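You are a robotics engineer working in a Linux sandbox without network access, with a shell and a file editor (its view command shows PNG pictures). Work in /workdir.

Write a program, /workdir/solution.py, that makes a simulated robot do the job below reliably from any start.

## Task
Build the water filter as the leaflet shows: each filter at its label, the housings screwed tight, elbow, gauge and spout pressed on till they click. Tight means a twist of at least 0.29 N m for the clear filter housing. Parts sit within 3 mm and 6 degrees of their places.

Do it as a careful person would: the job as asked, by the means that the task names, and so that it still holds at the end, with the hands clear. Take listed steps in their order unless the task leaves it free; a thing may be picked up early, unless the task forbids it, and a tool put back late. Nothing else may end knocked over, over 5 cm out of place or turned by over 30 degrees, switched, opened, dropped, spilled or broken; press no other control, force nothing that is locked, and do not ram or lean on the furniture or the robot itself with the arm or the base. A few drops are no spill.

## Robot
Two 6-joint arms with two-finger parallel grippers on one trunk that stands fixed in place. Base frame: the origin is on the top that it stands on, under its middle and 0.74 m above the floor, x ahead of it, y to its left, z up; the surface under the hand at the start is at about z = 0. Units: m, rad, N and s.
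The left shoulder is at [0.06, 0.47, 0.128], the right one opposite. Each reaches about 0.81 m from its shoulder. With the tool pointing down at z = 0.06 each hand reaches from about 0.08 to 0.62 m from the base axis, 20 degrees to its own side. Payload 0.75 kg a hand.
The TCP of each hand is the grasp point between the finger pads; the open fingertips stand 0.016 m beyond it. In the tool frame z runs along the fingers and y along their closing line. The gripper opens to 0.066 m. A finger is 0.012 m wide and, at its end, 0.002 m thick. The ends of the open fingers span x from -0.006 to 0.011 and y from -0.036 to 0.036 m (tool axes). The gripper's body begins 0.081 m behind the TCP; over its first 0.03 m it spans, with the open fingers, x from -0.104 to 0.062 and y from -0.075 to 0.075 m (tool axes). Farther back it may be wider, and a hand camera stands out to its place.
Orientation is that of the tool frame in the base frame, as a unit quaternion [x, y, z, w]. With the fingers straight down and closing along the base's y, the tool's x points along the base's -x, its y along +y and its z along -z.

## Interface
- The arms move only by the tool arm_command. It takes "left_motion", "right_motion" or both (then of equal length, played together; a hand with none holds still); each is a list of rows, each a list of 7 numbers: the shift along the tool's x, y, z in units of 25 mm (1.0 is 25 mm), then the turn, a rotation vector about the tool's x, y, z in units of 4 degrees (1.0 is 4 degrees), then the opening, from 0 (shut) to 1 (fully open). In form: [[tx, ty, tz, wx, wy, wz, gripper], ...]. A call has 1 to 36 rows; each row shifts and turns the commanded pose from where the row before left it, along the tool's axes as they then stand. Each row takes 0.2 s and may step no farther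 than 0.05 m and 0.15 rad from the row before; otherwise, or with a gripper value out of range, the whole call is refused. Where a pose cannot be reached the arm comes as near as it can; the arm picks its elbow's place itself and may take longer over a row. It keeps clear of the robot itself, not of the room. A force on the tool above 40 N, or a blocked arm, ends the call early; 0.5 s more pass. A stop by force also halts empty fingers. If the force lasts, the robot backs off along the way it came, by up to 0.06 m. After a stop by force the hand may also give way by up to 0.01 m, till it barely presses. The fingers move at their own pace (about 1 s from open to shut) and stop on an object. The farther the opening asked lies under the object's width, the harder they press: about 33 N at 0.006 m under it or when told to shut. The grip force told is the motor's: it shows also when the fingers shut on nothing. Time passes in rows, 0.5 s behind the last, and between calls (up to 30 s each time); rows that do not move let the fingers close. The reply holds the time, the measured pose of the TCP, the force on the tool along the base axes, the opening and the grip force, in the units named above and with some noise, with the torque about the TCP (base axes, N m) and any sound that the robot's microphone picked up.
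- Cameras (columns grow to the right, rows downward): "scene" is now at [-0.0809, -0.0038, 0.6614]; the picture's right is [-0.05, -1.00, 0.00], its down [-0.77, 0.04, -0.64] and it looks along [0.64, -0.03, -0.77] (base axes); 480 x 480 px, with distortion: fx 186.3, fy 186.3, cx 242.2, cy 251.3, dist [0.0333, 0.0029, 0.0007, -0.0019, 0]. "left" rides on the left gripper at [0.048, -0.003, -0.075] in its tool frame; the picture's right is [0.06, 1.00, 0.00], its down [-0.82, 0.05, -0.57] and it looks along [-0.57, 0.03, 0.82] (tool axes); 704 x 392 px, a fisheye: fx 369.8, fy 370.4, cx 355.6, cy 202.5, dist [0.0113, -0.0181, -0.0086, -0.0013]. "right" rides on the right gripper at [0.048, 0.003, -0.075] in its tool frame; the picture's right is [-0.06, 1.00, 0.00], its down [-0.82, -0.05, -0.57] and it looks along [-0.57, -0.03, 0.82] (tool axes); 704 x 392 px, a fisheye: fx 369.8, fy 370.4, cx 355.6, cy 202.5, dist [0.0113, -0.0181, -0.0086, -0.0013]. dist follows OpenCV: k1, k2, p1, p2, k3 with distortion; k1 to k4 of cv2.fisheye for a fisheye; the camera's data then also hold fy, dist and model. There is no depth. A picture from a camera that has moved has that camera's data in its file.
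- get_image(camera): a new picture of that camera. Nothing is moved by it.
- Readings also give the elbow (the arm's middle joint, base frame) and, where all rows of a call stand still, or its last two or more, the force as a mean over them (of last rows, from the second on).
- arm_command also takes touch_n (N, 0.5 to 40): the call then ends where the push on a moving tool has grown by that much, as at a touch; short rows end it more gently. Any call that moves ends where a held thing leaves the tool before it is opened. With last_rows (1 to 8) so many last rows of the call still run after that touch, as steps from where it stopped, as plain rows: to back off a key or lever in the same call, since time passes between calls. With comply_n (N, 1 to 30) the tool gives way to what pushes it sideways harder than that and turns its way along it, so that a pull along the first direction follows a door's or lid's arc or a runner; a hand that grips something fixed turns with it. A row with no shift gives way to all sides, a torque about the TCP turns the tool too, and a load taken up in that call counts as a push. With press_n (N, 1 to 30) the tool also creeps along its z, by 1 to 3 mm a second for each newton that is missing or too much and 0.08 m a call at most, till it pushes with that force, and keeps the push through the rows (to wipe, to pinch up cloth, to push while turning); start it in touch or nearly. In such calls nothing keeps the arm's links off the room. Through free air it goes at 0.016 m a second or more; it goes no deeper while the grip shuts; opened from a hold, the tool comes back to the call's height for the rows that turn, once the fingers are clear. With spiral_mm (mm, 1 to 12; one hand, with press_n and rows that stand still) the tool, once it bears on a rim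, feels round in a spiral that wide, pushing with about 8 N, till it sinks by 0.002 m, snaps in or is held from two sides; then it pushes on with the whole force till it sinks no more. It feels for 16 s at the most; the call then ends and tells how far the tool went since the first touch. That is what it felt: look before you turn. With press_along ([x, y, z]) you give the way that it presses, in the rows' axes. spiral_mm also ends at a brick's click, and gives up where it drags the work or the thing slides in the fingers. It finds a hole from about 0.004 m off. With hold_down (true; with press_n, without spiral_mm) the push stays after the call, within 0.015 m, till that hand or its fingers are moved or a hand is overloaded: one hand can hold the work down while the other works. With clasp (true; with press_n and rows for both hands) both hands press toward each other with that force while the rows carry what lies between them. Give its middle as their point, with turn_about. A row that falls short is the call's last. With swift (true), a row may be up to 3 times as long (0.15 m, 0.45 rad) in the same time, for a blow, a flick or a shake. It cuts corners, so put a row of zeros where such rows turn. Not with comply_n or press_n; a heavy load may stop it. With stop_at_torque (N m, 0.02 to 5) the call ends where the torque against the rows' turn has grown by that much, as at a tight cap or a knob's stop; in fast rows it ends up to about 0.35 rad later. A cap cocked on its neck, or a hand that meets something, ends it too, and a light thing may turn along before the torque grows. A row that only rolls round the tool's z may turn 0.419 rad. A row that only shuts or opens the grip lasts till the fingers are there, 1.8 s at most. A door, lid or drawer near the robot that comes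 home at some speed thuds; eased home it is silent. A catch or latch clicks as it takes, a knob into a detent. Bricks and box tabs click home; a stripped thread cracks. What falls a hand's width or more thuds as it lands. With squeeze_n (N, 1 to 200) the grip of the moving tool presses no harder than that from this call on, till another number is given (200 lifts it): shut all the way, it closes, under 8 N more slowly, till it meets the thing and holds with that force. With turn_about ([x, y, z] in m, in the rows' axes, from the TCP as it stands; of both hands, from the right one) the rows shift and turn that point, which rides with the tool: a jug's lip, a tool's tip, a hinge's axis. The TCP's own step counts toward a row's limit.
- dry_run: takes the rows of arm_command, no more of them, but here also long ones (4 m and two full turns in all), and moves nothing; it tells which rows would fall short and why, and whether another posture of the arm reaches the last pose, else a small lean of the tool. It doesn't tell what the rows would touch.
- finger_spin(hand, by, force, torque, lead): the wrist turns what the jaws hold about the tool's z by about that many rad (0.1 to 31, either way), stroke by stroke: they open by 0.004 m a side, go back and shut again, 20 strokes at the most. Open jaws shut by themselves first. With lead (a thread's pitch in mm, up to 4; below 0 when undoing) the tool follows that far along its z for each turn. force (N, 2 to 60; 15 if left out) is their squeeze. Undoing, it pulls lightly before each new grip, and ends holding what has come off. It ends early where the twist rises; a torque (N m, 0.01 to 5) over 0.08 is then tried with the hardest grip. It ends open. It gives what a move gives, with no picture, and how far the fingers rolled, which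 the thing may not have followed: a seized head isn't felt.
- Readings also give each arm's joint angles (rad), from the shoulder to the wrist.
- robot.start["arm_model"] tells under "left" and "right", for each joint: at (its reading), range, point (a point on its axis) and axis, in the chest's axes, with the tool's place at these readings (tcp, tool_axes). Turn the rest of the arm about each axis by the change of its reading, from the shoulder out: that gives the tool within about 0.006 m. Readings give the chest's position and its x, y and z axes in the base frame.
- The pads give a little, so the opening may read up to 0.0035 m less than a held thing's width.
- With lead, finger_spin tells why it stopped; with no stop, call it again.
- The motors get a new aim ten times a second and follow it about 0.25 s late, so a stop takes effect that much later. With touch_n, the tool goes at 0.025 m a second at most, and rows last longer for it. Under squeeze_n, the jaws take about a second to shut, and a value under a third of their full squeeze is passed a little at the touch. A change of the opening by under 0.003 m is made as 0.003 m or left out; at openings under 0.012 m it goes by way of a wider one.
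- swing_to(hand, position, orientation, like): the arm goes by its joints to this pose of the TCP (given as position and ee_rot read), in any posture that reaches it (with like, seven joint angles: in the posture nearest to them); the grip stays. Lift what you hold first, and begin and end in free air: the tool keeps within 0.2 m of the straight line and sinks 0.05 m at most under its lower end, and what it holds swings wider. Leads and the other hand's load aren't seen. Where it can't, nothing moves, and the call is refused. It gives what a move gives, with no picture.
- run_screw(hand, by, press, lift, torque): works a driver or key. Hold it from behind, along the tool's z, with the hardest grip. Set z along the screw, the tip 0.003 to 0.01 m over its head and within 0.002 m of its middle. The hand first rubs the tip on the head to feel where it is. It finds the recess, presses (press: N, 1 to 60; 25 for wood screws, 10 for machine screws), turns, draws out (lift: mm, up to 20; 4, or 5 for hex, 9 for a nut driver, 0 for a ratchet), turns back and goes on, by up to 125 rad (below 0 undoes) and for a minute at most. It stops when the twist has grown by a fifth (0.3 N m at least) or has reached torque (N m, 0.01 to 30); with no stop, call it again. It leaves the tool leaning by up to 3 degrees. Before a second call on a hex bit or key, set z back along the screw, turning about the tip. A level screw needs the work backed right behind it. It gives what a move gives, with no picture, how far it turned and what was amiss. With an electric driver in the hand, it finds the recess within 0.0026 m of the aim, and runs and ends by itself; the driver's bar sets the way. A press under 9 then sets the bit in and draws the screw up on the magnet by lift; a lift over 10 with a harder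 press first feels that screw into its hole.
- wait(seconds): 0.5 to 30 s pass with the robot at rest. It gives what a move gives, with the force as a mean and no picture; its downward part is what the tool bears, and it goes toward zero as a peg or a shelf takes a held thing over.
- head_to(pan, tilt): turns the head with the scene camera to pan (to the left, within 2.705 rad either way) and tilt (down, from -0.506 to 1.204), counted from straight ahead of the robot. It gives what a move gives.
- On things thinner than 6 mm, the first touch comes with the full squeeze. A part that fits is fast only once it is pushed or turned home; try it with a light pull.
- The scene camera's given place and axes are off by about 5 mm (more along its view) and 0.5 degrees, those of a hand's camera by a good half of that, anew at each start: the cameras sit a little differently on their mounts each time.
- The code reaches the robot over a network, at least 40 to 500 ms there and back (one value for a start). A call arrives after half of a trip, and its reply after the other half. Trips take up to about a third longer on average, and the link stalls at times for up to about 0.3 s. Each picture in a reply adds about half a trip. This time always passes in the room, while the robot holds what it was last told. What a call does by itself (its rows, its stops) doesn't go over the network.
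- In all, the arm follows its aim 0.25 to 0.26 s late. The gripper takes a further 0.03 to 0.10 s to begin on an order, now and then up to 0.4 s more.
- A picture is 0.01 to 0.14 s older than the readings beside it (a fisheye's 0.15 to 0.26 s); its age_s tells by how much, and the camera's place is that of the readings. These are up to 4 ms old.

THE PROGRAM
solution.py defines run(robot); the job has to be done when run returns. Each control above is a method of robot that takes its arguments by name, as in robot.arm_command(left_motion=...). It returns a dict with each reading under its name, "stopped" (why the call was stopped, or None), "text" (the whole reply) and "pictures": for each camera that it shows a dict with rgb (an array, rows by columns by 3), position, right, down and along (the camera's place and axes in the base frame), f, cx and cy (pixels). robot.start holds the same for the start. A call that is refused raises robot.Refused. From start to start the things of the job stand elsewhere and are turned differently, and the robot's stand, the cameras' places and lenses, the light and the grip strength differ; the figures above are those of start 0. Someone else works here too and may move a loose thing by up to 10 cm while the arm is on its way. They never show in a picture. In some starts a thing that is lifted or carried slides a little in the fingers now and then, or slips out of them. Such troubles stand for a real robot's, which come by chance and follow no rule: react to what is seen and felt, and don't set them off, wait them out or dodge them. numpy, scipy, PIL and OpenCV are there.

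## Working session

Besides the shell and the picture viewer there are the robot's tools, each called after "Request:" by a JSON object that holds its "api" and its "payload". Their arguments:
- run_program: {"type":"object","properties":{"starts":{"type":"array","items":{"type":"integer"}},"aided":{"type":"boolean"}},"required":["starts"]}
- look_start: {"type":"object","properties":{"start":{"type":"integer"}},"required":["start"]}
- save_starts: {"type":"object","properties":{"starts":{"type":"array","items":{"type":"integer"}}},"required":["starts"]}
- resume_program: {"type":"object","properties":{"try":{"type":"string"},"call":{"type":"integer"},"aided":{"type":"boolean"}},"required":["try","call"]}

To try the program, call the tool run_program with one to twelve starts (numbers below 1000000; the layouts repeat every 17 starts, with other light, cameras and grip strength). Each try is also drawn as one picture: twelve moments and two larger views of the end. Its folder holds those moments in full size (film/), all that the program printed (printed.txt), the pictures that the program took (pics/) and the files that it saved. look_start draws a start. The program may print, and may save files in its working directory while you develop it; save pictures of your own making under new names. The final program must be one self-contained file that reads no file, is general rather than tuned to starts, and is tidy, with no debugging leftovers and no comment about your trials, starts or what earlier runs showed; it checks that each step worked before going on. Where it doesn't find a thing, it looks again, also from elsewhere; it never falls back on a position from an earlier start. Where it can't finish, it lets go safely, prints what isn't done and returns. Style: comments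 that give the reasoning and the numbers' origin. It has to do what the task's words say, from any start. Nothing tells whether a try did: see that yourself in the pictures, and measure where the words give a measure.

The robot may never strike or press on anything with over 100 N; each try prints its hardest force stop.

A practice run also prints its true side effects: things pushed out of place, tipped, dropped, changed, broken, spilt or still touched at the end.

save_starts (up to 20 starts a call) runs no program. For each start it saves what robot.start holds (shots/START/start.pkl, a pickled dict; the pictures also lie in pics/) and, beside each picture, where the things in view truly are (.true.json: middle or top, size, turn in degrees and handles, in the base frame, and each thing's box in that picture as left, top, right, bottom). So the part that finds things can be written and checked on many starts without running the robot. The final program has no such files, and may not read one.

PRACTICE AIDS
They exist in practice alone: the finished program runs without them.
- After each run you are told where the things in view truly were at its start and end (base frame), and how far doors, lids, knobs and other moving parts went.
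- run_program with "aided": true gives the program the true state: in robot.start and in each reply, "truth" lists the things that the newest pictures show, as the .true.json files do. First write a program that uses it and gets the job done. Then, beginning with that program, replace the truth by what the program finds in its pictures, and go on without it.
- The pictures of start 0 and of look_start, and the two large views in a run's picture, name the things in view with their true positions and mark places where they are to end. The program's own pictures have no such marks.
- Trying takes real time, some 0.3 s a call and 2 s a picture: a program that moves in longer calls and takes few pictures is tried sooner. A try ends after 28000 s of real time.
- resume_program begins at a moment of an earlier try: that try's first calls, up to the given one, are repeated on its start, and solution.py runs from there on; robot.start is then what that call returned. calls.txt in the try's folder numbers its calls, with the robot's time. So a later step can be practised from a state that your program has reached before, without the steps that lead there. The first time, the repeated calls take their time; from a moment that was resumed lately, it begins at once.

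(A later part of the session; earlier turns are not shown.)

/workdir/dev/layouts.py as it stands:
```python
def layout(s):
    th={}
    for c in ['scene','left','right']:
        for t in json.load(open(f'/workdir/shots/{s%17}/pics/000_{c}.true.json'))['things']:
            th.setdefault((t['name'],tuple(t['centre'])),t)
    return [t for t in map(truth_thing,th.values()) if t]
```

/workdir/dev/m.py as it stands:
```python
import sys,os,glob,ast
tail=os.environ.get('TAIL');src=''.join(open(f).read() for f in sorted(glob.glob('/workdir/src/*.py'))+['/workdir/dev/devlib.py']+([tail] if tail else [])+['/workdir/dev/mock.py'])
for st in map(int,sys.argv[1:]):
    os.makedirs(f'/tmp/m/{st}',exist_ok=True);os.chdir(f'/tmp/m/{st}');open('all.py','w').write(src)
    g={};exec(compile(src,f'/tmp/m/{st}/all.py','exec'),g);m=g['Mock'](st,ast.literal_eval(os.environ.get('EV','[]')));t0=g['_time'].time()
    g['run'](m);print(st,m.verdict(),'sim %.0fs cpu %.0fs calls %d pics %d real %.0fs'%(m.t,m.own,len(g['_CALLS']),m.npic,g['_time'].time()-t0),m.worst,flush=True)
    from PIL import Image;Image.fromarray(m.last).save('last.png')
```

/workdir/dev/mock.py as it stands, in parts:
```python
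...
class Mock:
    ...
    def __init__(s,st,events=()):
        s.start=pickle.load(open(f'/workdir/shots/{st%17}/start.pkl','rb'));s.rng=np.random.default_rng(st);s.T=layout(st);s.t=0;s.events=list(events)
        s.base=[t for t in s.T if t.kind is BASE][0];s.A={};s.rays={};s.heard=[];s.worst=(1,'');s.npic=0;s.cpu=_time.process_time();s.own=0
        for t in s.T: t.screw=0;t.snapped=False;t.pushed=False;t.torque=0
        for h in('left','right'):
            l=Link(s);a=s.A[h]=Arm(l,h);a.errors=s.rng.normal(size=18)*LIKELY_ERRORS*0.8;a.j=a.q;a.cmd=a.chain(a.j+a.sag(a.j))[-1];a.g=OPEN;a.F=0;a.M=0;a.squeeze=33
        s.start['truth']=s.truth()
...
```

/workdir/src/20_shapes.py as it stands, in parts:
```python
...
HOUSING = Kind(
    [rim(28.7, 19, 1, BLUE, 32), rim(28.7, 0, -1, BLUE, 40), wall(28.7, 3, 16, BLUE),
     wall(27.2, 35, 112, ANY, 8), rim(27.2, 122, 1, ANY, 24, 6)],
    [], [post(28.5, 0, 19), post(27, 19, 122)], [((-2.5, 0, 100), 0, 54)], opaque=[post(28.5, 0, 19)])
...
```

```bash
        def seat(height, steps=0):
            return self.base.pose @ shift(*np.r_[spot, height] * MM) @ AROUND[steps]

        hover = stations[0] + 10
        for _ in range(3):
            arm, grip, relay, steps = self.plan_carry(thing, seat(depth), (hover - depth) * MM)
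            if arm.held is not thing:
                standing = not self.holder(thing)
                self.grasp(arm, thing, grip)
                if standing:
                    thing.stood = thing.pose
                    arm.line(shift(z=LIFT) @ arm.tool, 7 * MM)
            if relay is None:
                break
            if thing.kind is SPOUT:
                self.go(arm, arm.joints_near(relay @ AROUND[steps] @ inverse(arm.hold)))
            else:
                self.set_down(arm, relay @ AROUND[steps])
        else:
            raise Trouble(f"the {thing.name} didn't get within reach of its place")

        def tool(height):
            return seat(height, steps) @ inverse(arm.hold)

        self.watch(arm, thing, seat(0)[:3, 3], [tool(hover), tool(depth), tool(depth) @ BACK])
        self.go(arm, arm.joints_near(tool(hover)))
        self.inspect(thing, arm, IN_HAND)
        for station in stations:
            for _ in range(3):
                arm.creep(tool(station), arm.hold[:3, 3], across=0.6 * MM)
                self.inspect(thing, arm, IN_HAND / 2)
                miss = thing.place - seat(station)[:3, 3]
                LOG("  station", station, "miss", miss / MM)  #DEV
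                if norm(miss[:2]) < 1 * MM and abs(miss[2]) < 2 * MM:
                    break
            if arm.creep(tool(max(station - 9, depth)), arm.hold[:3, 3], 3 * MM, step=3 * MM) > 3 * MM:
                raise Trouble(f"the {thing.name} caught on an edge")
        if arm.creep(tool(depth), arm.hold[:3, 3], 3 * MM, step=5 * MM) > 3 * MM:
            raise Trouble(f"the {thing.name} didn't go down")
        self.mounted.add(thing)
        self.release(arm)
        return arm

    # ---- pressing

    def reach_over(self, thing, point, gap, costs=0):
        """Bring the fingertips, gap apart, to a point over a part (mm on the base).
        costs: by the hand's azimuth on the base. Gives the arm and the tool's pose."""
        touches = (shift(*np.multiply(point, MM)) @ AROUND
                   @ np.array([[pinch((0, 0, 0), 0, tilt, TIPS)] for tilt in TILTS]))
        solids = self.solids(thing, self.base)
        arm, tilt, side = cheapest(
            [self.tool_costs(arm, self.base.pose @ touches, gap, solids, -15 * MM)
             + TILTS[:, None] / 20 + costs for arm in self.arms], f"press on the {thing.name}")
        arm, touch = self.arms[arm], touches[tilt, side]
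        LOG(" reach over", thing.name, arm.side, tilt, side)  #DEV
        self.come_to(arm, thing, (self.base.pose @ touch)[None])
        arm.jaws(gap)
        arm.line(shift(z=3 * MM) @ self.base.pose @ touch, 10 * MM)
        arm.creep(self.base.pose @ touch, TIPS, 0.8 * MM, 2 * MM)
        return arm

    def press(self, arm, point, give):
        """Bear down harder and harder till it clicks, or till the fingers have slid by give.
        Push fits take 24 N at most, and a reading of 40 N would stop the arm."""
        start = arm.tool
        for force in range(6, 32, 3):
            sunk = (start - arm.tool)[2, 3]
            if self.link.clicked or sunk > give or norm(arm.reading("wrist_force")) > 34:
                break
            arm.play([arm.bearing_down(arm.joints_near(shift(z=-sunk) @ start), point, force)], 2)
            LOG("    press", force, (arm.tool - start)[:3, 3] / MM, arm.reading("wrist_force"))  #DEV
        arm.play([arm.q])

EOF
cat > src/60_job.py <<'EOF'

# ------------------------------------------------------------------ the job

PITCH = 3 * MM                                         # of the housings' thread
THREAD, HOME = 47, 38                                  # a housing's foot on the thread, and on its ring
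TIGHT = 0.29                                           # N m, from the task
FRICTION = 0.08                                        # N m: the most that the wrist's own adds to that
TRIES = 5


class Job(Hands):
    """The leaflet's steps. Each goes on from how things stand, so it can be tried again."""

    def check(self, thing, spot, height):
        """A part has to sit within 3 mm and 6 degrees; the pictures tell it to about 0.5 mm."""
        pose = self.on_base(thing)
        off = norm(pose[:3, 3] / MM - [*spot, height])
        askew = max(lean_of(pose), 0 if thing.kind.round else abs(yaw_of(pose)))
        LOG("  check", thing.name, pose[:3, 3] / MM - [*spot, height], "askew %.1f" % (askew / DEG))  #DEV
        return off < 2.5 and askew < 5 * DEG

    def seat_ring(self, ring, spot):
        """The finger inside the ring can't pass the socket, so the ring is let go just over it.
        It mostly sticks on the way down, tilted; then the open fingers push it home."""
        somewhere = spread(2, 6, 10, 1)
        if ring not in self.mounted:
            arm = self.deliver(ring, spot, [PIN + 3, SOCKET + 2], SOCKET + 2)
            ring.pose = self.base.pose @ shift(*np.r_[spot, PLATE + 7] * MM)
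            self.inspect(ring, arm, somewhere)
        for _ in range(3):
            if self.check(ring, spot, PLATE):
                return
            pose = self.on_base(ring)
            if norm(pose[:2, 3] / MM - spot) > 8:
                self.mounted.discard(ring)
                raise Trouble("the ring missed its socket")
            across_slope = np.abs(AROUND[:, :3, 0] @ pose[:3, 2])
            arm = self.reach_over(ring, (*spot, SOCKET + 6), 50.5 * MM, 15 * across_slope)
            down = shift(z=(PLATE + 3) * MM - apply(inverse(self.base.pose) @ arm.tool, [TIPS])[0, 2])
            arm.creep(down @ arm.tool, TIPS, 2 * MM, step=6 * MM)
            arm.line(shift(z=20 * MM) @ arm.tool, 7 * MM)
            self.release(arm)
            ring.pose = self.base.pose @ shift(*np.r_[spot, PLATE] * MM)
            self.inspect(ring, arm, somewhere)
        raise Trouble("the ring doesn't lie flat")

    def seat_filter(self, thing, spot):
        self.mounted.discard(thing)
        arm = self.deliver(thing, spot, [PIN + 4], SOCKET)
        self.inspect(thing, arm, IN_HAND)
        if not self.check(thing, spot, SOCKET):
            raise Trouble("the filter doesn't sit on its pin")

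    def screw_on(self, housing, spot):
        """Three turns clockwise take a housing from the thread's start down to its ring."""
        if housing not in self.mounted:
            self.deliver(housing, spot, [SOCKET + 105, SOCKET + 4], THREAD)
        housing.pose = upright(housing.pose)
        arm, grip, stroke = self.plan_turn(housing, -6 * np.pi)
        self.grasp(arm, housing, grip, stroke)
        start, axis, turned, twist = arm.tool, housing.place, 0, 0
        drop = max(self.on_base(housing)[2, 3] - HOME * MM, 0)
        while True:
            # The stop comes 0.25 s late; with this squeeze the fingers slip before harm is done.
            path = [arm.bearing_down(q, axis, 6) for q in arm.arc(axis, stroke)]
            arm.play(path[:1], squeeze_n=20)
            stopped = arm.play(path, stop_at_torque=0.15)
            turned += abs(stroke)
            LOG("  stroke %.1f" % turned, (arm.tool - start)[:3, 3] / MM, arm.reading("wrist_force"), arm.reading("moment") * 100)  #DEV
            if stopped:
                twist = self.wring(arm, axis)
            arm.play([arm.q])
            if stopped or turned > 10 * np.pi:
                break
            arm.jaws(OPEN)
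            arm.follow(arm.arc(axis, -stroke)[1:])
            arm.creep(shift(z=-min(PITCH * turned / (2 * np.pi), drop)) @ start, height=2 * MM)
            arm.jaws(0, squeeze_n=20)
        self.release(arm)
        self.inspect(housing, arm, spread(1, 3, 1, 1))
        if not self.check(housing, spot, HOME):
            raise Trouble("the housing isn't down on its ring")
        if twist < TIGHT + FRICTION:
            raise Trouble("the housing isn't tight")

    @staticmethod
    def wring(arm, axis):
        """Twist on with the full grip, by about 0.1 N m a step, to well over tight or till the
        fingers slip. Gives the most that was read."""
        arm.jaws(0, squeeze_n=200)
        twist = 0
        for q in [arm.arc(axis, -angle)[-1] for angle in np.arange(0.02, 0.2, 0.012)]:
            arm.play([arm.bearing_down(q, axis, 4)], 2)
            moment = arm.reading("moment")
            twist = max(twist, min(abs(moment[2]), abs(moment @ arm.tool[:3, 2])))
            LOG("    wring", moment * 100, "%.2f" % twist)  #DEV
            if twist > TIGHT + 2.5 * FRICTION:
                break
        return twist

    def press_on(self, fitting, spot):
        """A fitting turns on its nipple until it has clicked, and not after. So it is pressed in
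        the grip that has turned it right; if that slips, the shut fingers press on its top."""
        if fitting not in self.mounted:
            self.inspect(fitting, self.deliver(fitting, spot, [NIPPLE + 4], PLATE + 2), IN_HAND)
        for _ in range(6):
            arm, grip, stroke = self.plan_turn(fitting, -yaw_of(self.on_base(fitting)))
            self.grasp(arm, fitting, grip, stroke)
            for _ in range(4):
                if abs(stroke) > 1.5 * DEG and not self.link.clicked:
                    arm.follow(arm.arc(fitting.place, stroke)[1:], 2)
                self.inspect(fitting, arm, IN_HAND)
                stroke = -yaw_of(self.on_base(fitting))
                if not 1.5 * DEG < abs(stroke) < 10 * DEG:
                    break
            if abs(stroke) < 3 * DEG:
                self.press(arm, fitting.place, (16 if fitting.kind is SPOUT else 5) * MM)
            self.release(arm)
            self.inspect(fitting, arm, IN_HAND)
            if (not self.link.clicked and fitting.kind is not SPOUT
                    and abs(yaw_of(self.on_base(fitting))) < 3.5 * DEG):
                arm = self.reach_over(fitting, (*spot, PLATE + fitting.kind.height / MM + 4), 0)
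                self.press(arm, fitting.place, 12 * MM)
                self.release(arm)
                self.inspect(fitting, arm, IN_HAND)
            if self.link.clicked:
                if self.check(fitting, spot, PLATE):
                    return
                raise Trouble(f"the {fitting.name} has clicked, but doesn't look straight")
        raise Trouble(f"the {fitting.name} didn't click")

    def recover(self):
        """After a trouble: keep what is carried, let go of the rest, and find what is astray."""
        for arm in self.arms:
            thing = arm.held
            loose = thing and thing not in self.mounted
            if loose and abs(arm.reading("finger_gap") - thing.kind.widths[arm.grip[0]]) < 3 * MM:
                self.astray.discard(thing)
                arm.line(shift(z=LIFT) @ arm.tool, 7 * MM)
            elif thing or arm.gap < OPEN:
                if loose:
                    self.astray.add(thing)
                arm.jaws(min(arm.reading("finger_gap") + 10 * MM, OPEN))
                self.release(arm)
        for thing in list(self.astray):
            if thing is not self.base and thing not in self.mounted:
                arm = min(self.arms, key=lambda arm: norm(arm.shoulder - thing.place))
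                self.find(arm, [thing], thing.place)
            self.astray.discard(thing)

    def steps(self):
        yield "find base, trays and leaflet", self.overview, ()
        yield "calibrate the arms", self.calibrate, ()
        yield "find the parts", self.survey, ()
        for name, step, things in (("ring", self.seat_ring, self.rings),
                                   ("filter", self.seat_filter, self.filters),
                                   ("housing", self.screw_on, self.housings)):
            for number, (thing, spot) in enumerate(zip(things, SOCKETS), 1):
                yield f"{name} {number}", step, (thing, spot)
        for fitting, spot in zip(self.fittings, NIPPLES):
            yield fitting.name, self.press_on, (fitting, spot)

    def attempt(self, name, step, arguments):
        self.link.clicked = False
        for trial in range(TRIES):
            LOG("STEP", name, trial)  #DEV
            self.whim = 1.0 * trial
            try:
                self.recover()
                step(*arguments)
                return True
            except Trouble as trouble:
                print(f"{name}: {trouble}")
                LOG("TROUBLE", trouble)  #DEV
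        return False

    def withdraw(self):
        """Put back what is still held, and take the hands clear."""
        for arm in sorted(self.arms, key=lambda arm: not arm.held):
            try:
                if arm.held and arm.held not in self.mounted:
                    self.set_down(arm, arm.held.stood)
                elif arm.gap < OPEN:
                    self.release(arm)
                self.park(arm)
            except Trouble as trouble:
                print(f"withdrawing: {trouble}")


def run(robot):
    job = Job(robot)
    steps = job.steps()
    for step in steps:
        if not job.attempt(*step):
            print("Not done:", ", ".join(name for name, _, _ in (step, *steps)))
            break
    else:
        print("The water filter is built.")
    job.withdraw()
EOF
python3 - <<'EOF'
def sub(p,a,b):
    s=open(p).read();assert a in s,(p,a);open(p,'w').write(s.replace(a,b))
sub('/workdir/src/20_shapes.py','''        self.name, self.kind, self.pose = name, kind, pose
''','''        self.name, self.kind, self.pose = name, kind, pose
        self.stood = None                              # where it was picked up
''')
p='/workdir/dev/devlib.py'
sub(p,'def SEEN(msg,thing,share=None):','def SEEN(msg,thing,share=None,base=None):')
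sub(p,'''    for t in ts: t.pose=_ALL.get('gauge',np.eye(4))@t.pose
''','''    G=_ALL.get('gauge',np.eye(4));tb=[t for t in map(truth_thing,_LAST.get('truth',[])) if t and t.kind is BASE]
    if base and distance(np.r_[thing.place[:2],PLATE*MM],base.solids())<5*MM:
        thing=Thing(thing.name,thing.kind,inverse(base.pose)@thing.pose);msg+=' onbase'
        if tb: G=inverse(tb[0].pose)
    for t in ts: t.pose=G@t.pose
''')
p='/workdir/dev/mock.py'
sub(p,"t.screw+=wrap(","t.screw-=wrap(")
sub(p,"[(post(28.5,0,22),BLUEC),(post(27,22,120.5),None)]","[(post(28.7,0,19),BLUEC),(post(27.2,19,120),None)]")
sub(p,"[(post(10.5,0,18),WHITE),(post(8.5,18,35.5),WHITE),(rod((0,0,26.5),(-24,0,26.5),7.2),WHITE),(rod((0,0,26.5),(-27,0,26.5),6),BLUEC)]","[(post(11.1,0,19),WHITE),(post(8.3,18,33.5),WHITE),(post(6.1,18,36),WHITE),(rod((0,0,27.7),(-23.5,0,27.7),7),WHITE),(rod((0,0,27.7),(-27.5,0,27.7),5.5),BLUEC)]")
sub(p,"[(post(10,0,24),(150,130,60)),(post(20,24,35.4),(50,50,55)),(post(18.5,24,35.5),WHITE)","[(post(11,0,24),(150,130,60)),(post(20,23,35.4),(50,50,55)),(post(18.2,24,35.5),WHITE)")
sub(p,"(post(11,0,41),","(post(11,0,42),")
sub(p,"b,2.25),BLACK)","b,2.5),BLACK)")
open('/workdir/dev/t_all.py','w').write('''def run(robot):
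    job=Job(DEVROBOT(robot));fails=0
    try:
        for k,step in enumerate(job.steps()):
            if not job.attempt(*step):
                LOG('FAILED',step[0]);fails+=1
                if k<3 or fails>1: break
                job.astray.clear();job.withdraw()
                if any(a.held for a in job.arms): break
            if k==1: LOG([a.errors*1000 for a in job.arms])
            DEVSTATE(job,step[0])
        job.withdraw();LOG('END',fails)
    except Exception: LOG(traceback.format_exc())
    finally: DEVSAVE()
''')
open('/workdir/dev/devlib.py','a').write('''
_STATES={}
def DEVSTATE(job,name):
    T=job.things
    _STATES[name]=dict(call=len(_CALLS)-1,poses=[t.pose for t in T],mounted=[T.index(t) for t in job.mounted],filters=[T.index(t) for t in job.filters],arms=[(a.errors,a.slack,a.gap) for a in job.arms],labels=job.labels)
    pickle.dump(_STATES,open('states.pkl','wb'))
''')
EOF
export OMP_NUM_THREADS=1 OPENBLAS_NUM_THREADS=1; TAIL=/workdir/dev/t_all.py python3 dev/m.py 11; grep -v "creep\|register\|face\|calibration\|misfit" /tmp/m/11/out.txt | cut -c1-170 | sed -n 20,75p
```

```text
housing 1: the fingers didn't close on the housing
housing 1: the fingers didn't close on the housing
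housing 1: the fingers didn't close on the housing
housing 1: the fingers didn't close on the housing
housing 1: the fingers didn't close on the housing
housing 2: the fingers didn't close on the housing
housing 2: the fingers didn't close on the housing
housing 2: the fingers didn't close on the housing
housing 2: the fingers didn't close on the housing
housing 2: the fingers didn't close on the housing
11 BAD ['housing', 'housing', 'housing', 'elbow', 'gauge', 'spout'] sim 623s cpu 19s calls 430 pics 115 real 36s (np.float64(-0.0062), 'housing')
[41 91s] search housing 0.61 at [466.7 409.5   7.5] lean 0.2 ERR [0.2 0.4 3.5]
[41 91s] search ring 0.88 at [287.5 312.3  11.1] lean 0.5 ERR [ 0.1  0.9 -0.9]
[41 91s] search ring 0.88 at [468.6 314.4  11.5] lean 0.8 ERR [ 1.2  1.2 -0.5]
[41 91s] search ring 0.88 at [378.  313.7  10. ] lean 0.4 ERR [ 0.7  1.4 -2. ]
[41 91s] STEP ring 1 0
[41 91s]  plan ring left grip 5 12 turn 1  [4.1 inf]
[43 97s]    inspect 1 ring 0.92 at [286.9 312.1  11.3] lean 0.4 ERR [-0.4  0.7 -0.7]
[47 103s] MOCK gripped ring off [-0.3  0.   0. ] z 2.0
[48 105s]   gripped gap 4.5 33 [0 0 3]
[53 112s]    inspect 2 onbase ring 0.90 at [-90.3  -0.1  83.8] lean 0.7 ERR [-0.9  0.1 -1.2]
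[56 114s]    inspect 2 onbase ring 0.88 at [-89.9  -0.6  70.8] lean 0.2 ERR [-0.9 -0.  -1.1]
[56 114s]   station 71 miss [-0.5 -0.4 -0.2]
[64 121s]    inspect 2 onbase ring 0.87 at [-90.    0.3  53.5] lean 0.2 ERR [-0.8 -0.  -1. ]
[64 121s]   station 54 miss [ 0.3  0.1 -0.5]
[69 127s]    inspect 2 onbase ring 0.94 at [-90.5   0.   43.2] lean 0.8 ERR [-0.5  0.  -0.8]
[69 127s]   check ring [-0.5  0.   9.2] askew 0.8
[69 127s]  reach over ring left 0 15
[74 143s]    inspect 2 onbase ring 0.89 at [-90.3  -0.1  42.8] lean 0.9 ERR [-0.3 -0.1 -1.2]
[85 156s]    inspect 2 onbase ring 0.86 at [-90.2  -0.2  33. ] lean 1.6 ERR [-0.2 -0.2 -1. ]
[85 156s]   check ring [-0.2 -0.2 -1. ] askew 1.6
[85 156s] STEP ring 2 0
[85 156s]  plan ring left grip 5 12 turn 6  [4.1 inf]
[87 160s]    inspect 1 ring 0.92 at [466.8 314.2  12.2] lean 0.6 ERR [-0.6  1.   0.2]
[91 166s] MOCK gripped ring off [-0.2  0.   0. ] z 1.6
[92 168s]   gripped gap 4.5 33 [0 0 3]
[97 176s]    inspect 2 onbase ring 0.89 at [ 0.5  0.8 84.5] lean 0.7 ERR [ 0.1 -0.5 -0.1]
[101 179s]    inspect 2 onbase ring 0.85 at [-0.3 -0.1 71. ] lean 0.1 ERR [ 0.2 -0.5  0.1]
[101 179s]   station 71 miss [-0.2  0.2 -0. ]
[107 184s]    inspect 2 onbase ring 0.86 at [-0.6 -0.3 52.9] lean 0.1 ERR [ 0.2 -0.4  0.2]
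[107 184s]   station 54 miss [-0.5  0.3 -1.1]
[112 190s]    inspect 2 onbase ring 0.89 at [ 0.  -0.2 43.7] lean 1.1 ERR [ 0.  -0.2 -0.3]
[112 190s]   check ring [ 0.  -0.2  9.7] askew 1.1
[112 190s]  reach over ring left 0 20
[116 194s]    inspect 2 onbase ring 0.93 at [ 0.1 -0.  43.2] lean 1.0 ERR [ 0.1 -0.  -0.8]
[128 208s]    inspect 2 onbase ring 0.83 at [ 0.2 -0.3 33.3] lean 2.5 ERR [ 0.2 -0.3 -0.7]
[128 208s]   check ring [ 0.2 -0.3 -0.7] askew 2.5
[128 208s] STEP ring 3 0
[128 208s]  plan ring left grip 5 13 turn 10  [4.3 inf]
[130 212s]    inspect 1 ring 0.92 at [376.9 312.9  11.8] lean 0.2 ERR [-0.4  0.6 -0.2]
[134 218s] MOCK gripped ring off [-0.3 -0.   0. ] z 1.6
[135 220s]   gripped gap 4.5 33 [0 0 3]
[140 229s]    inspect 2 onbase ring 0.73 at [90.   1.1 84.8] lean 0.4 ERR [ 0.5 -0.2 -0.5]
[143 232s]    inspect 2 onbase ring 0.82 at [90.4  0.  71.5] lean 0.2 ERR [ 0.5 -0.2 -0.2]
[143 232s]   station 71 miss [ 0.2 -0.3  0.5]
[157 244s]    inspect 2 onbase ring 0.87 at [89.8 -0.1 53.5] lean 0.3 ERR [ 0.5 -0.1 -0.2]
[157 244s]   station 54 miss [-0.2  0.1 -0.5]
[162 249s]    inspect 2 onbase ring 0.84 at [90.2 -0.2 43.5] lean 1.0 ERR [ 0.2 -0.2 -0.5]
[162 249s]   check ring [ 0.2 -0.2  9.5] askew 1.0
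[162 249s]  reach over ring right 0 21
[166 258s]    inspect 2 onbase ring 0.80 at [90.2 -0.1 43.5] lean 0.9 ERR [ 0.2 -0.1 -0.5]
[176 270s]    inspect 2 onbase ring 0.82 at [90.2 -0.3 33.8] lean 0.5 ERR [ 0.2 -0.3 -0.2]
[176 270s]   check ring [ 0.2 -0.3 -0.2] askew 0.5
[176 270s] STEP filter 1 0
[176 270s]  plan filter right grip 2 17 turn 13  [inf 2.2]
[178 273s]    inspect 1 filter 0.80 at [ 370.8 -262.3    3.1] lean 0.3 ERR [-1.  -2.5 -0.9] sediment
[182 279s] MOCK gripped sediment off [ 2.2 -1.   0. ] z 80.5
```

```bash
cd /workdir && grep -A40 "STEP housing 1 0" /tmp/m/11/out.txt | cut -c1-150 | grep -v "creep\|register" | head -24
```

```text
[259 374s] STEP housing 1 0
[259 374s]  plan housing left grip 0 18 turn 0  [0.4 inf]
[261 378s]    inspect 1 housing 0.82 at [287.  408.3   6.4] lean 0.8 ERR [0.6 0.9 2.4]
[263 381s] MOCK gripped housing off [-1.9  0.3  0. ] z 101.6
[264 382s]   gripped gap 54.0 33 [0 0 3]
[265 384s]   face right [60.  20.   1.6] cost 7.5 sight 0.8
[269 391s]    inspect 2 onbase housing 0.88 at [-89.4   1.  169.1] lean 0.3 ERR [0.2 0.3 0.4]
[273 394s]    inspect 2 onbase housing 0.86 at [-89.8  -0.1 156.6] lean 0.3 ERR [0.2 0.2 0.3]
[273 394s]   station 157 miss [ 0.  -0.2 -0.4]
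[280 404s]    inspect 2 onbase housing 0.79 at [-90.6  -0.2  54.7] lean 0.6 ERR [-0.1  0.4 -0.7]
[280 404s]   station 56 miss [-0.5  0.4 -1.3]
[285 411s]  plan turn housing left grip 0 11 stroke -330 of -1080 [ 2.6 10.9]
[285 411s]   face right [60.  32.   1.6] cost 6.2 sight 0.8
[290 423s]    inspect 2 onbase housing 0.65 at [-89.3  -0.1  46.7] lean 0.1 ERR [ 0.7 -0.1 -0.3]
[293 427s] MOCK gripped sediment off [-1.9 -2.2  0. ] z 93.8
[294 429s]   gripped gap 37.0 33 [0 0 3]
```

```bash
cd /workdir && python3 - <<'EOF'
p='/workdir/dev/mock.py';s=open(p).read()
s=s.replace('''            for t in s.T:
                if not hasattr(t.kind,'grips'): continue
                p=apply''','''            for t in sorted(s.T,key=lambda t:t.kind is not HOUSING):
                if not hasattr(t.kind,'grips') or a.held: continue
                p=apply''')
open(p,'w').write(s)
EOF
cat > dev/mall.sh <<'EOF'
#!/bin/bash
export OMP_NUM_THREADS=1 OPENBLAS_NUM_THREADS=1 TAIL=${TAIL:-/workdir/dev/t_all.py}
cd /workdir; printf '%s\n' "$@" | xargs -P2 -I{} sh -c 'python3 dev/m.py {} 2>&1 | uniq -c | cut -c4-150 > /tmp/m/r{}.txt'; for s in "$@"; do cat /tmp/m/r$s.txt; done
EOF
chmod +x dev/mall.sh; dev/mall.sh $(seq 0 16)
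```

```text
   5 housing 1: the base isn't where it was
   5 housing 2: the base isn't where it was
   1 0 BAD ['housing', 'housing', 'housing', 'elbow', 'gauge', 'spout'] sim 513s cpu 17s calls 337 pics 103 real 31s (np.float64(0.0028), 'base')
   5 housing 1: the housing isn't down on its ring
   1 housing 2: the housing isn't down on its ring
   1 housing 2: the housing isn't where it should be
   3 housing 2: the housing isn't down on its ring
   1 1 BAD ['carbon', 'housing', 'housing', 'housing', 'elbow', 'gauge', 'spout'] sim 914s cpu 22s calls 595 pics 133 real 44s (np.float64(-0.0229)
   1 ring 1: the ring doesn't lie flat
   4 ring 1: no clear way for the left arm
   1 housing 1: the base isn't where it was
   1 housing 1: no clear way for the right arm
   1 housing 1: the housing isn't down on its ring
   2 housing 1: no clear way for the left arm
   1 2 BAD ['ring', 'resin', 'housing', 'housing', 'housing', 'elbow', 'gauge', 'spout'] sim 691s cpu 22s calls 449 pics 114 real 39s (np.float64(-
   1 3 OK sim 1006s cpu 26s calls 658 pics 153 real 51s (np.float64(0.0026), 'base')
   5 housing 1: the housing isn't down on its ring
   5 housing 2: the housing isn't down on its ring
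   1 4 BAD ['carbon', 'housing', 'housing', 'housing', 'elbow', 'gauge', 'spout'] sim 851s cpu 21s calls 568 pics 137 real 42s (np.float64(-0.012),
   1 filter 1: no clear way for the left arm
   5 housing 1: the housing isn't down on its ring
   5 housing 3: the base isn't where it was
   1 5 BAD ['housing', 'housing', 'elbow', 'gauge', 'spout'] sim 791s cpu 21s calls 540 pics 135 real 42s (np.float64(-0.0036), 'sediment')
   5 housing 1: the housing isn't down on its ring
   1 housing 2: the housing caught on an edge
   1 housing 2: the housing isn't down on its ring
   2 housing 2: the housing isn't where it should be
   1 housing 2: the housing isn't down on its ring
   1 6 BAD ['sediment', 'carbon', 'housing', 'housing', 'housing', 'elbow', 'gauge', 'spout'] sim 1051s cpu 20s calls 693 pics 131 real 41s (np.flo
   5 housing 1: the housing isn't down on its ring
   2 housing 2: the base isn't where it was
   3 housing 2: the housing isn't down on its ring
   1 7 BAD ['carbon', 'housing', 'housing', 'housing', 'elbow', 'gauge', 'spout'] sim 822s cpu 17s calls 557 pics 129 real 32s (np.float64(-0.022),
   1 filter 2: the filter caught on an edge
   5 housing 1: the housing isn't down on its ring
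   5 housing 2: the housing isn't down on its ring
   1 8 BAD ['housing', 'housing', 'housing', 'elbow', 'gauge', 'spout'] sim 844s cpu 16s calls 595 pics 143 real 32s (np.float64(-0.0034), 'carbon'
   5 housing 1: the base isn't where it was
   1 elbow: the elbow has clicked, but doesn't look straight
   1 spout: the base isn't where it was
   2 spout: the spout has clicked, but doesn't look straight
   1 spout: the fingers didn't close on the spout
   1 spout: the spout has clicked, but doesn't look straight
   1 9 BAD ['housing', 'spout'] sim 977s cpu 19s calls 649 pics 177 real 37s (np.float64(0.0019), 'spout')
   1 filter 3: the filter caught on an edge
   5 housing 1: the base isn't where it was
   5 housing 2: the housing isn't down on its ring
   1 10 BAD ['carbon', 'housing', 'housing', 'housing', 'elbow', 'gauge', 'spout'] sim 737s cpu 14s calls 501 pics 128 real 27s (np.float64(-0.0212
   5 housing 1: the housing isn't down on its ring
   5 housing 3: the base isn't where it was
   1 11 BAD ['housing', 'housing', 'elbow', 'gauge', 'spout'] sim 741s cpu 11s calls 513 pics 131 real 22s (np.float64(-0.002), 'sediment')
   1 filter 3: the filter caught on an edge
   5 housing 1: the base isn't where it was
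   1 housing 2: the housing isn't down on its ring
   5 spout: the base isn't where it was
   1 12 BAD ['carbon', 'housing', 'spout'] sim 1006s cpu 15s calls 648 pics 164 real 30s (np.float64(-0.0255), 'housing')
   5 housing 1: the housing isn't down on its ring
   1 housing 2: the housing caught on an edge
   4 housing 2: the housing isn't down on its ring
   1 13 BAD ['carbon', 'housing', 'housing', 'housing', 'elbow', 'gauge', 'spout'] sim 848s cpu 15s calls 575 pics 135 real 29s (np.float64(-0.0227
   5 housing 1: the housing isn't down on its ring
   1 housing 2: the housing isn't down on its ring
   1 housing 2: the housing isn't where it should be
   3 housing 2: the housing isn't down on its ring
   1 14 BAD ['carbon', 'housing', 'housing', 'housing', 'elbow', 'gauge', 'spout'] sim 889s cpu 14s calls 599 pics 139 real 29s (np.float64(-0.0218
   5 housing 1: the housing isn't down on its ring
   2 housing 2: the base isn't where it was
   3 housing 2: the housing isn't down on its ring
   1 15 BAD ['carbon', 'housing', 'housing', 'housing', 'elbow', 'gauge', 'spout'] sim 881s cpu 15s calls 574 pics 129 real 29s (np.float64(-0.0227
   1 filter 1: no clear way for the left arm
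   1 filter 1: the filter caught on an edge
   1 filter 2: the filter caught on an edge
   5 housing 3: the base isn't where it was
   1 elbow: the elbow has clicked, but doesn't look straight
   2 gauge: the gauge has clicked, but doesn't look straight
   1 gauge: no clear way for the right arm
   2 gauge: the gauge has clicked, but doesn't look straight
   1 16 BAD ['housing', 'gauge', 'spout'] sim 986s cpu 20s calls 696 pics 183 real 38s (np.float64(-0.0126), 'other arm')
```

```bash
cd /workdir && grep -m1 -B12 "TROUBLE" /tmp/m/1/out.txt | cut -c1-150 | grep -v creep;  grep -m1 -B5 "TROUBLE" /tmp/m/0/out.txt | cut -c1-150; grep -m1 -B12 "TROUBLE" /tmp/m/8/out.txt | cut -c1-150;grep -m1 -B7 "TROUBLE" /tmp/m/2/out.txt | cut -c1-150
```

```text
[301 443s] MOCK gripped housing off [1.6 0.6 0. ] z 99.6
[304 450s]   stroke 17.3 [-0.1  0.6 -7.7] [0.  0.  8.5] [0. 0. 5.]
[307 456s] MOCK gripped housing off [ 1.  -0.3  0. ] z 99.5
[310 461s]   >> arm_command {'stop_at_torque': 0.15} [] torque
[310 461s]   stroke 23.0 [-0.1  0.7 -9.5] [ 0.   0.  10.4] [ 0.  0. 45.]
[312 464s]     wring [ 0.   0.  53.8] 0.54
[318 469s]     register 122 base 0.91 at [361.7  26.6  -0.9] lean 0.2 yaw -68.6 ERR [-0.1 -0.5 -0.9] 0.0
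[318 469s]     register 149 base 0.92 at [361.8  26.9  -0.1] lean 0.1 yaw -68.6 ERR [ 0.  -0.3 -0.1] 0.0
[318 469s]    inspect 2 onbase housing 0.58 at [-102.    -3.3   37.7] lean 1.7 ERR [-0.3  0.  -0.3]
[318 469s]   check housing [-12.   -3.3  -0.3] askew 1.7
[318 469s] TROUBLE the housing isn't down on its ring
[253 382s]     creep [-0.4  0.1  0. ] [0 0 3]
[253 382s] MOCK gripped housing off [0.1 2.6 0. ] z 102.0
[254 383s]   gripped gap 54.0 33 [0 0 3]
[255 385s]   face right [120.  20.   1.] cost 4.2 sight 0.8
[259 397s]     register 0 base 0.00 at [281.2 -90.5  -0.3] lean 0.2 yaw -145.1 ERR [-0.2 -0.  -0.3] -0.1
[259 397s] TROUBLE the base isn't where it was
[227 328s]    inspect 2 onbase filter 0.52 at [-2.  -1.1 88.5] lean 2.1 ERR [-0.3  0.4  0.3] carbon
[227 328s]     creep [-1.  -2.1 16.5] [0 0 3]
[228 330s]     creep [-0.5 -0.4 -4.8] [0 0 3]
[229 331s]     creep [-0.1 -0.1 -0.9] [0 0 3]
[231 331s]     register 39 base 0.73 at [277.7 115.2  -0.8] lean 0.1 yaw 34.2 ERR [ 1.1  0.9 -0.8] -0.1
[231 331s]     register 135 base 0.92 at [276.5 114.3   0.1] lean 0.3 yaw 34.3 ERR [-0.1  0.   0.1] 0.0
[231 331s]    inspect 2 onbase filter 0.63 at [-0.5 -0.2 71.2] lean 0.3 ERR [-0.8  0.2  0.4] carbon
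[231 331s]   station 72 miss [-0.3 -0.5 -0.8]
[231 331s]     creep [-0.3 -0.5  8.2] [0 0 3]
[232 333s]     creep [-0.5 -0.4  5.2] [0 0 3]
[233 334s]     creep [-0.4  0.1  4.2] [0 0 3]
[234 335s]     creep [-0.4  0.4  3.8] [0 0 3]
[235 336s] TROUBLE the filter caught on an edge
[127 223s]     creep [-0.1 -0.  15.3] [0 0 3]
[128 224s]     creep [-0.   0.2  8.8] [0 0 3]
[129 225s]     creep [0.  0.2 2.2] [0 0 3]
[130 226s]     creep [0.1 0.3 0.4] [0.  0.  5.3]
[135 231s]     register 203 base 0.80 at [223.2 -28.5   0.2] lean 0.4 yaw -12.6 ERR [-0.3 -0.   0.2] 0.2
[135 231s]     register 182 base 0.66 at [224.1 -28.8   0.3] lean 0.2 yaw -12.7 ERR [ 0.6 -0.4  0.3] 0.1
[135 231s]    inspect 2 onbase ring 0.96 at [-89.6   0.8  50.9] lean 0.5 ERR [90.3 -0.1 -1.1]
[135 231s] TROUBLE the ring doesn't lie flat
```

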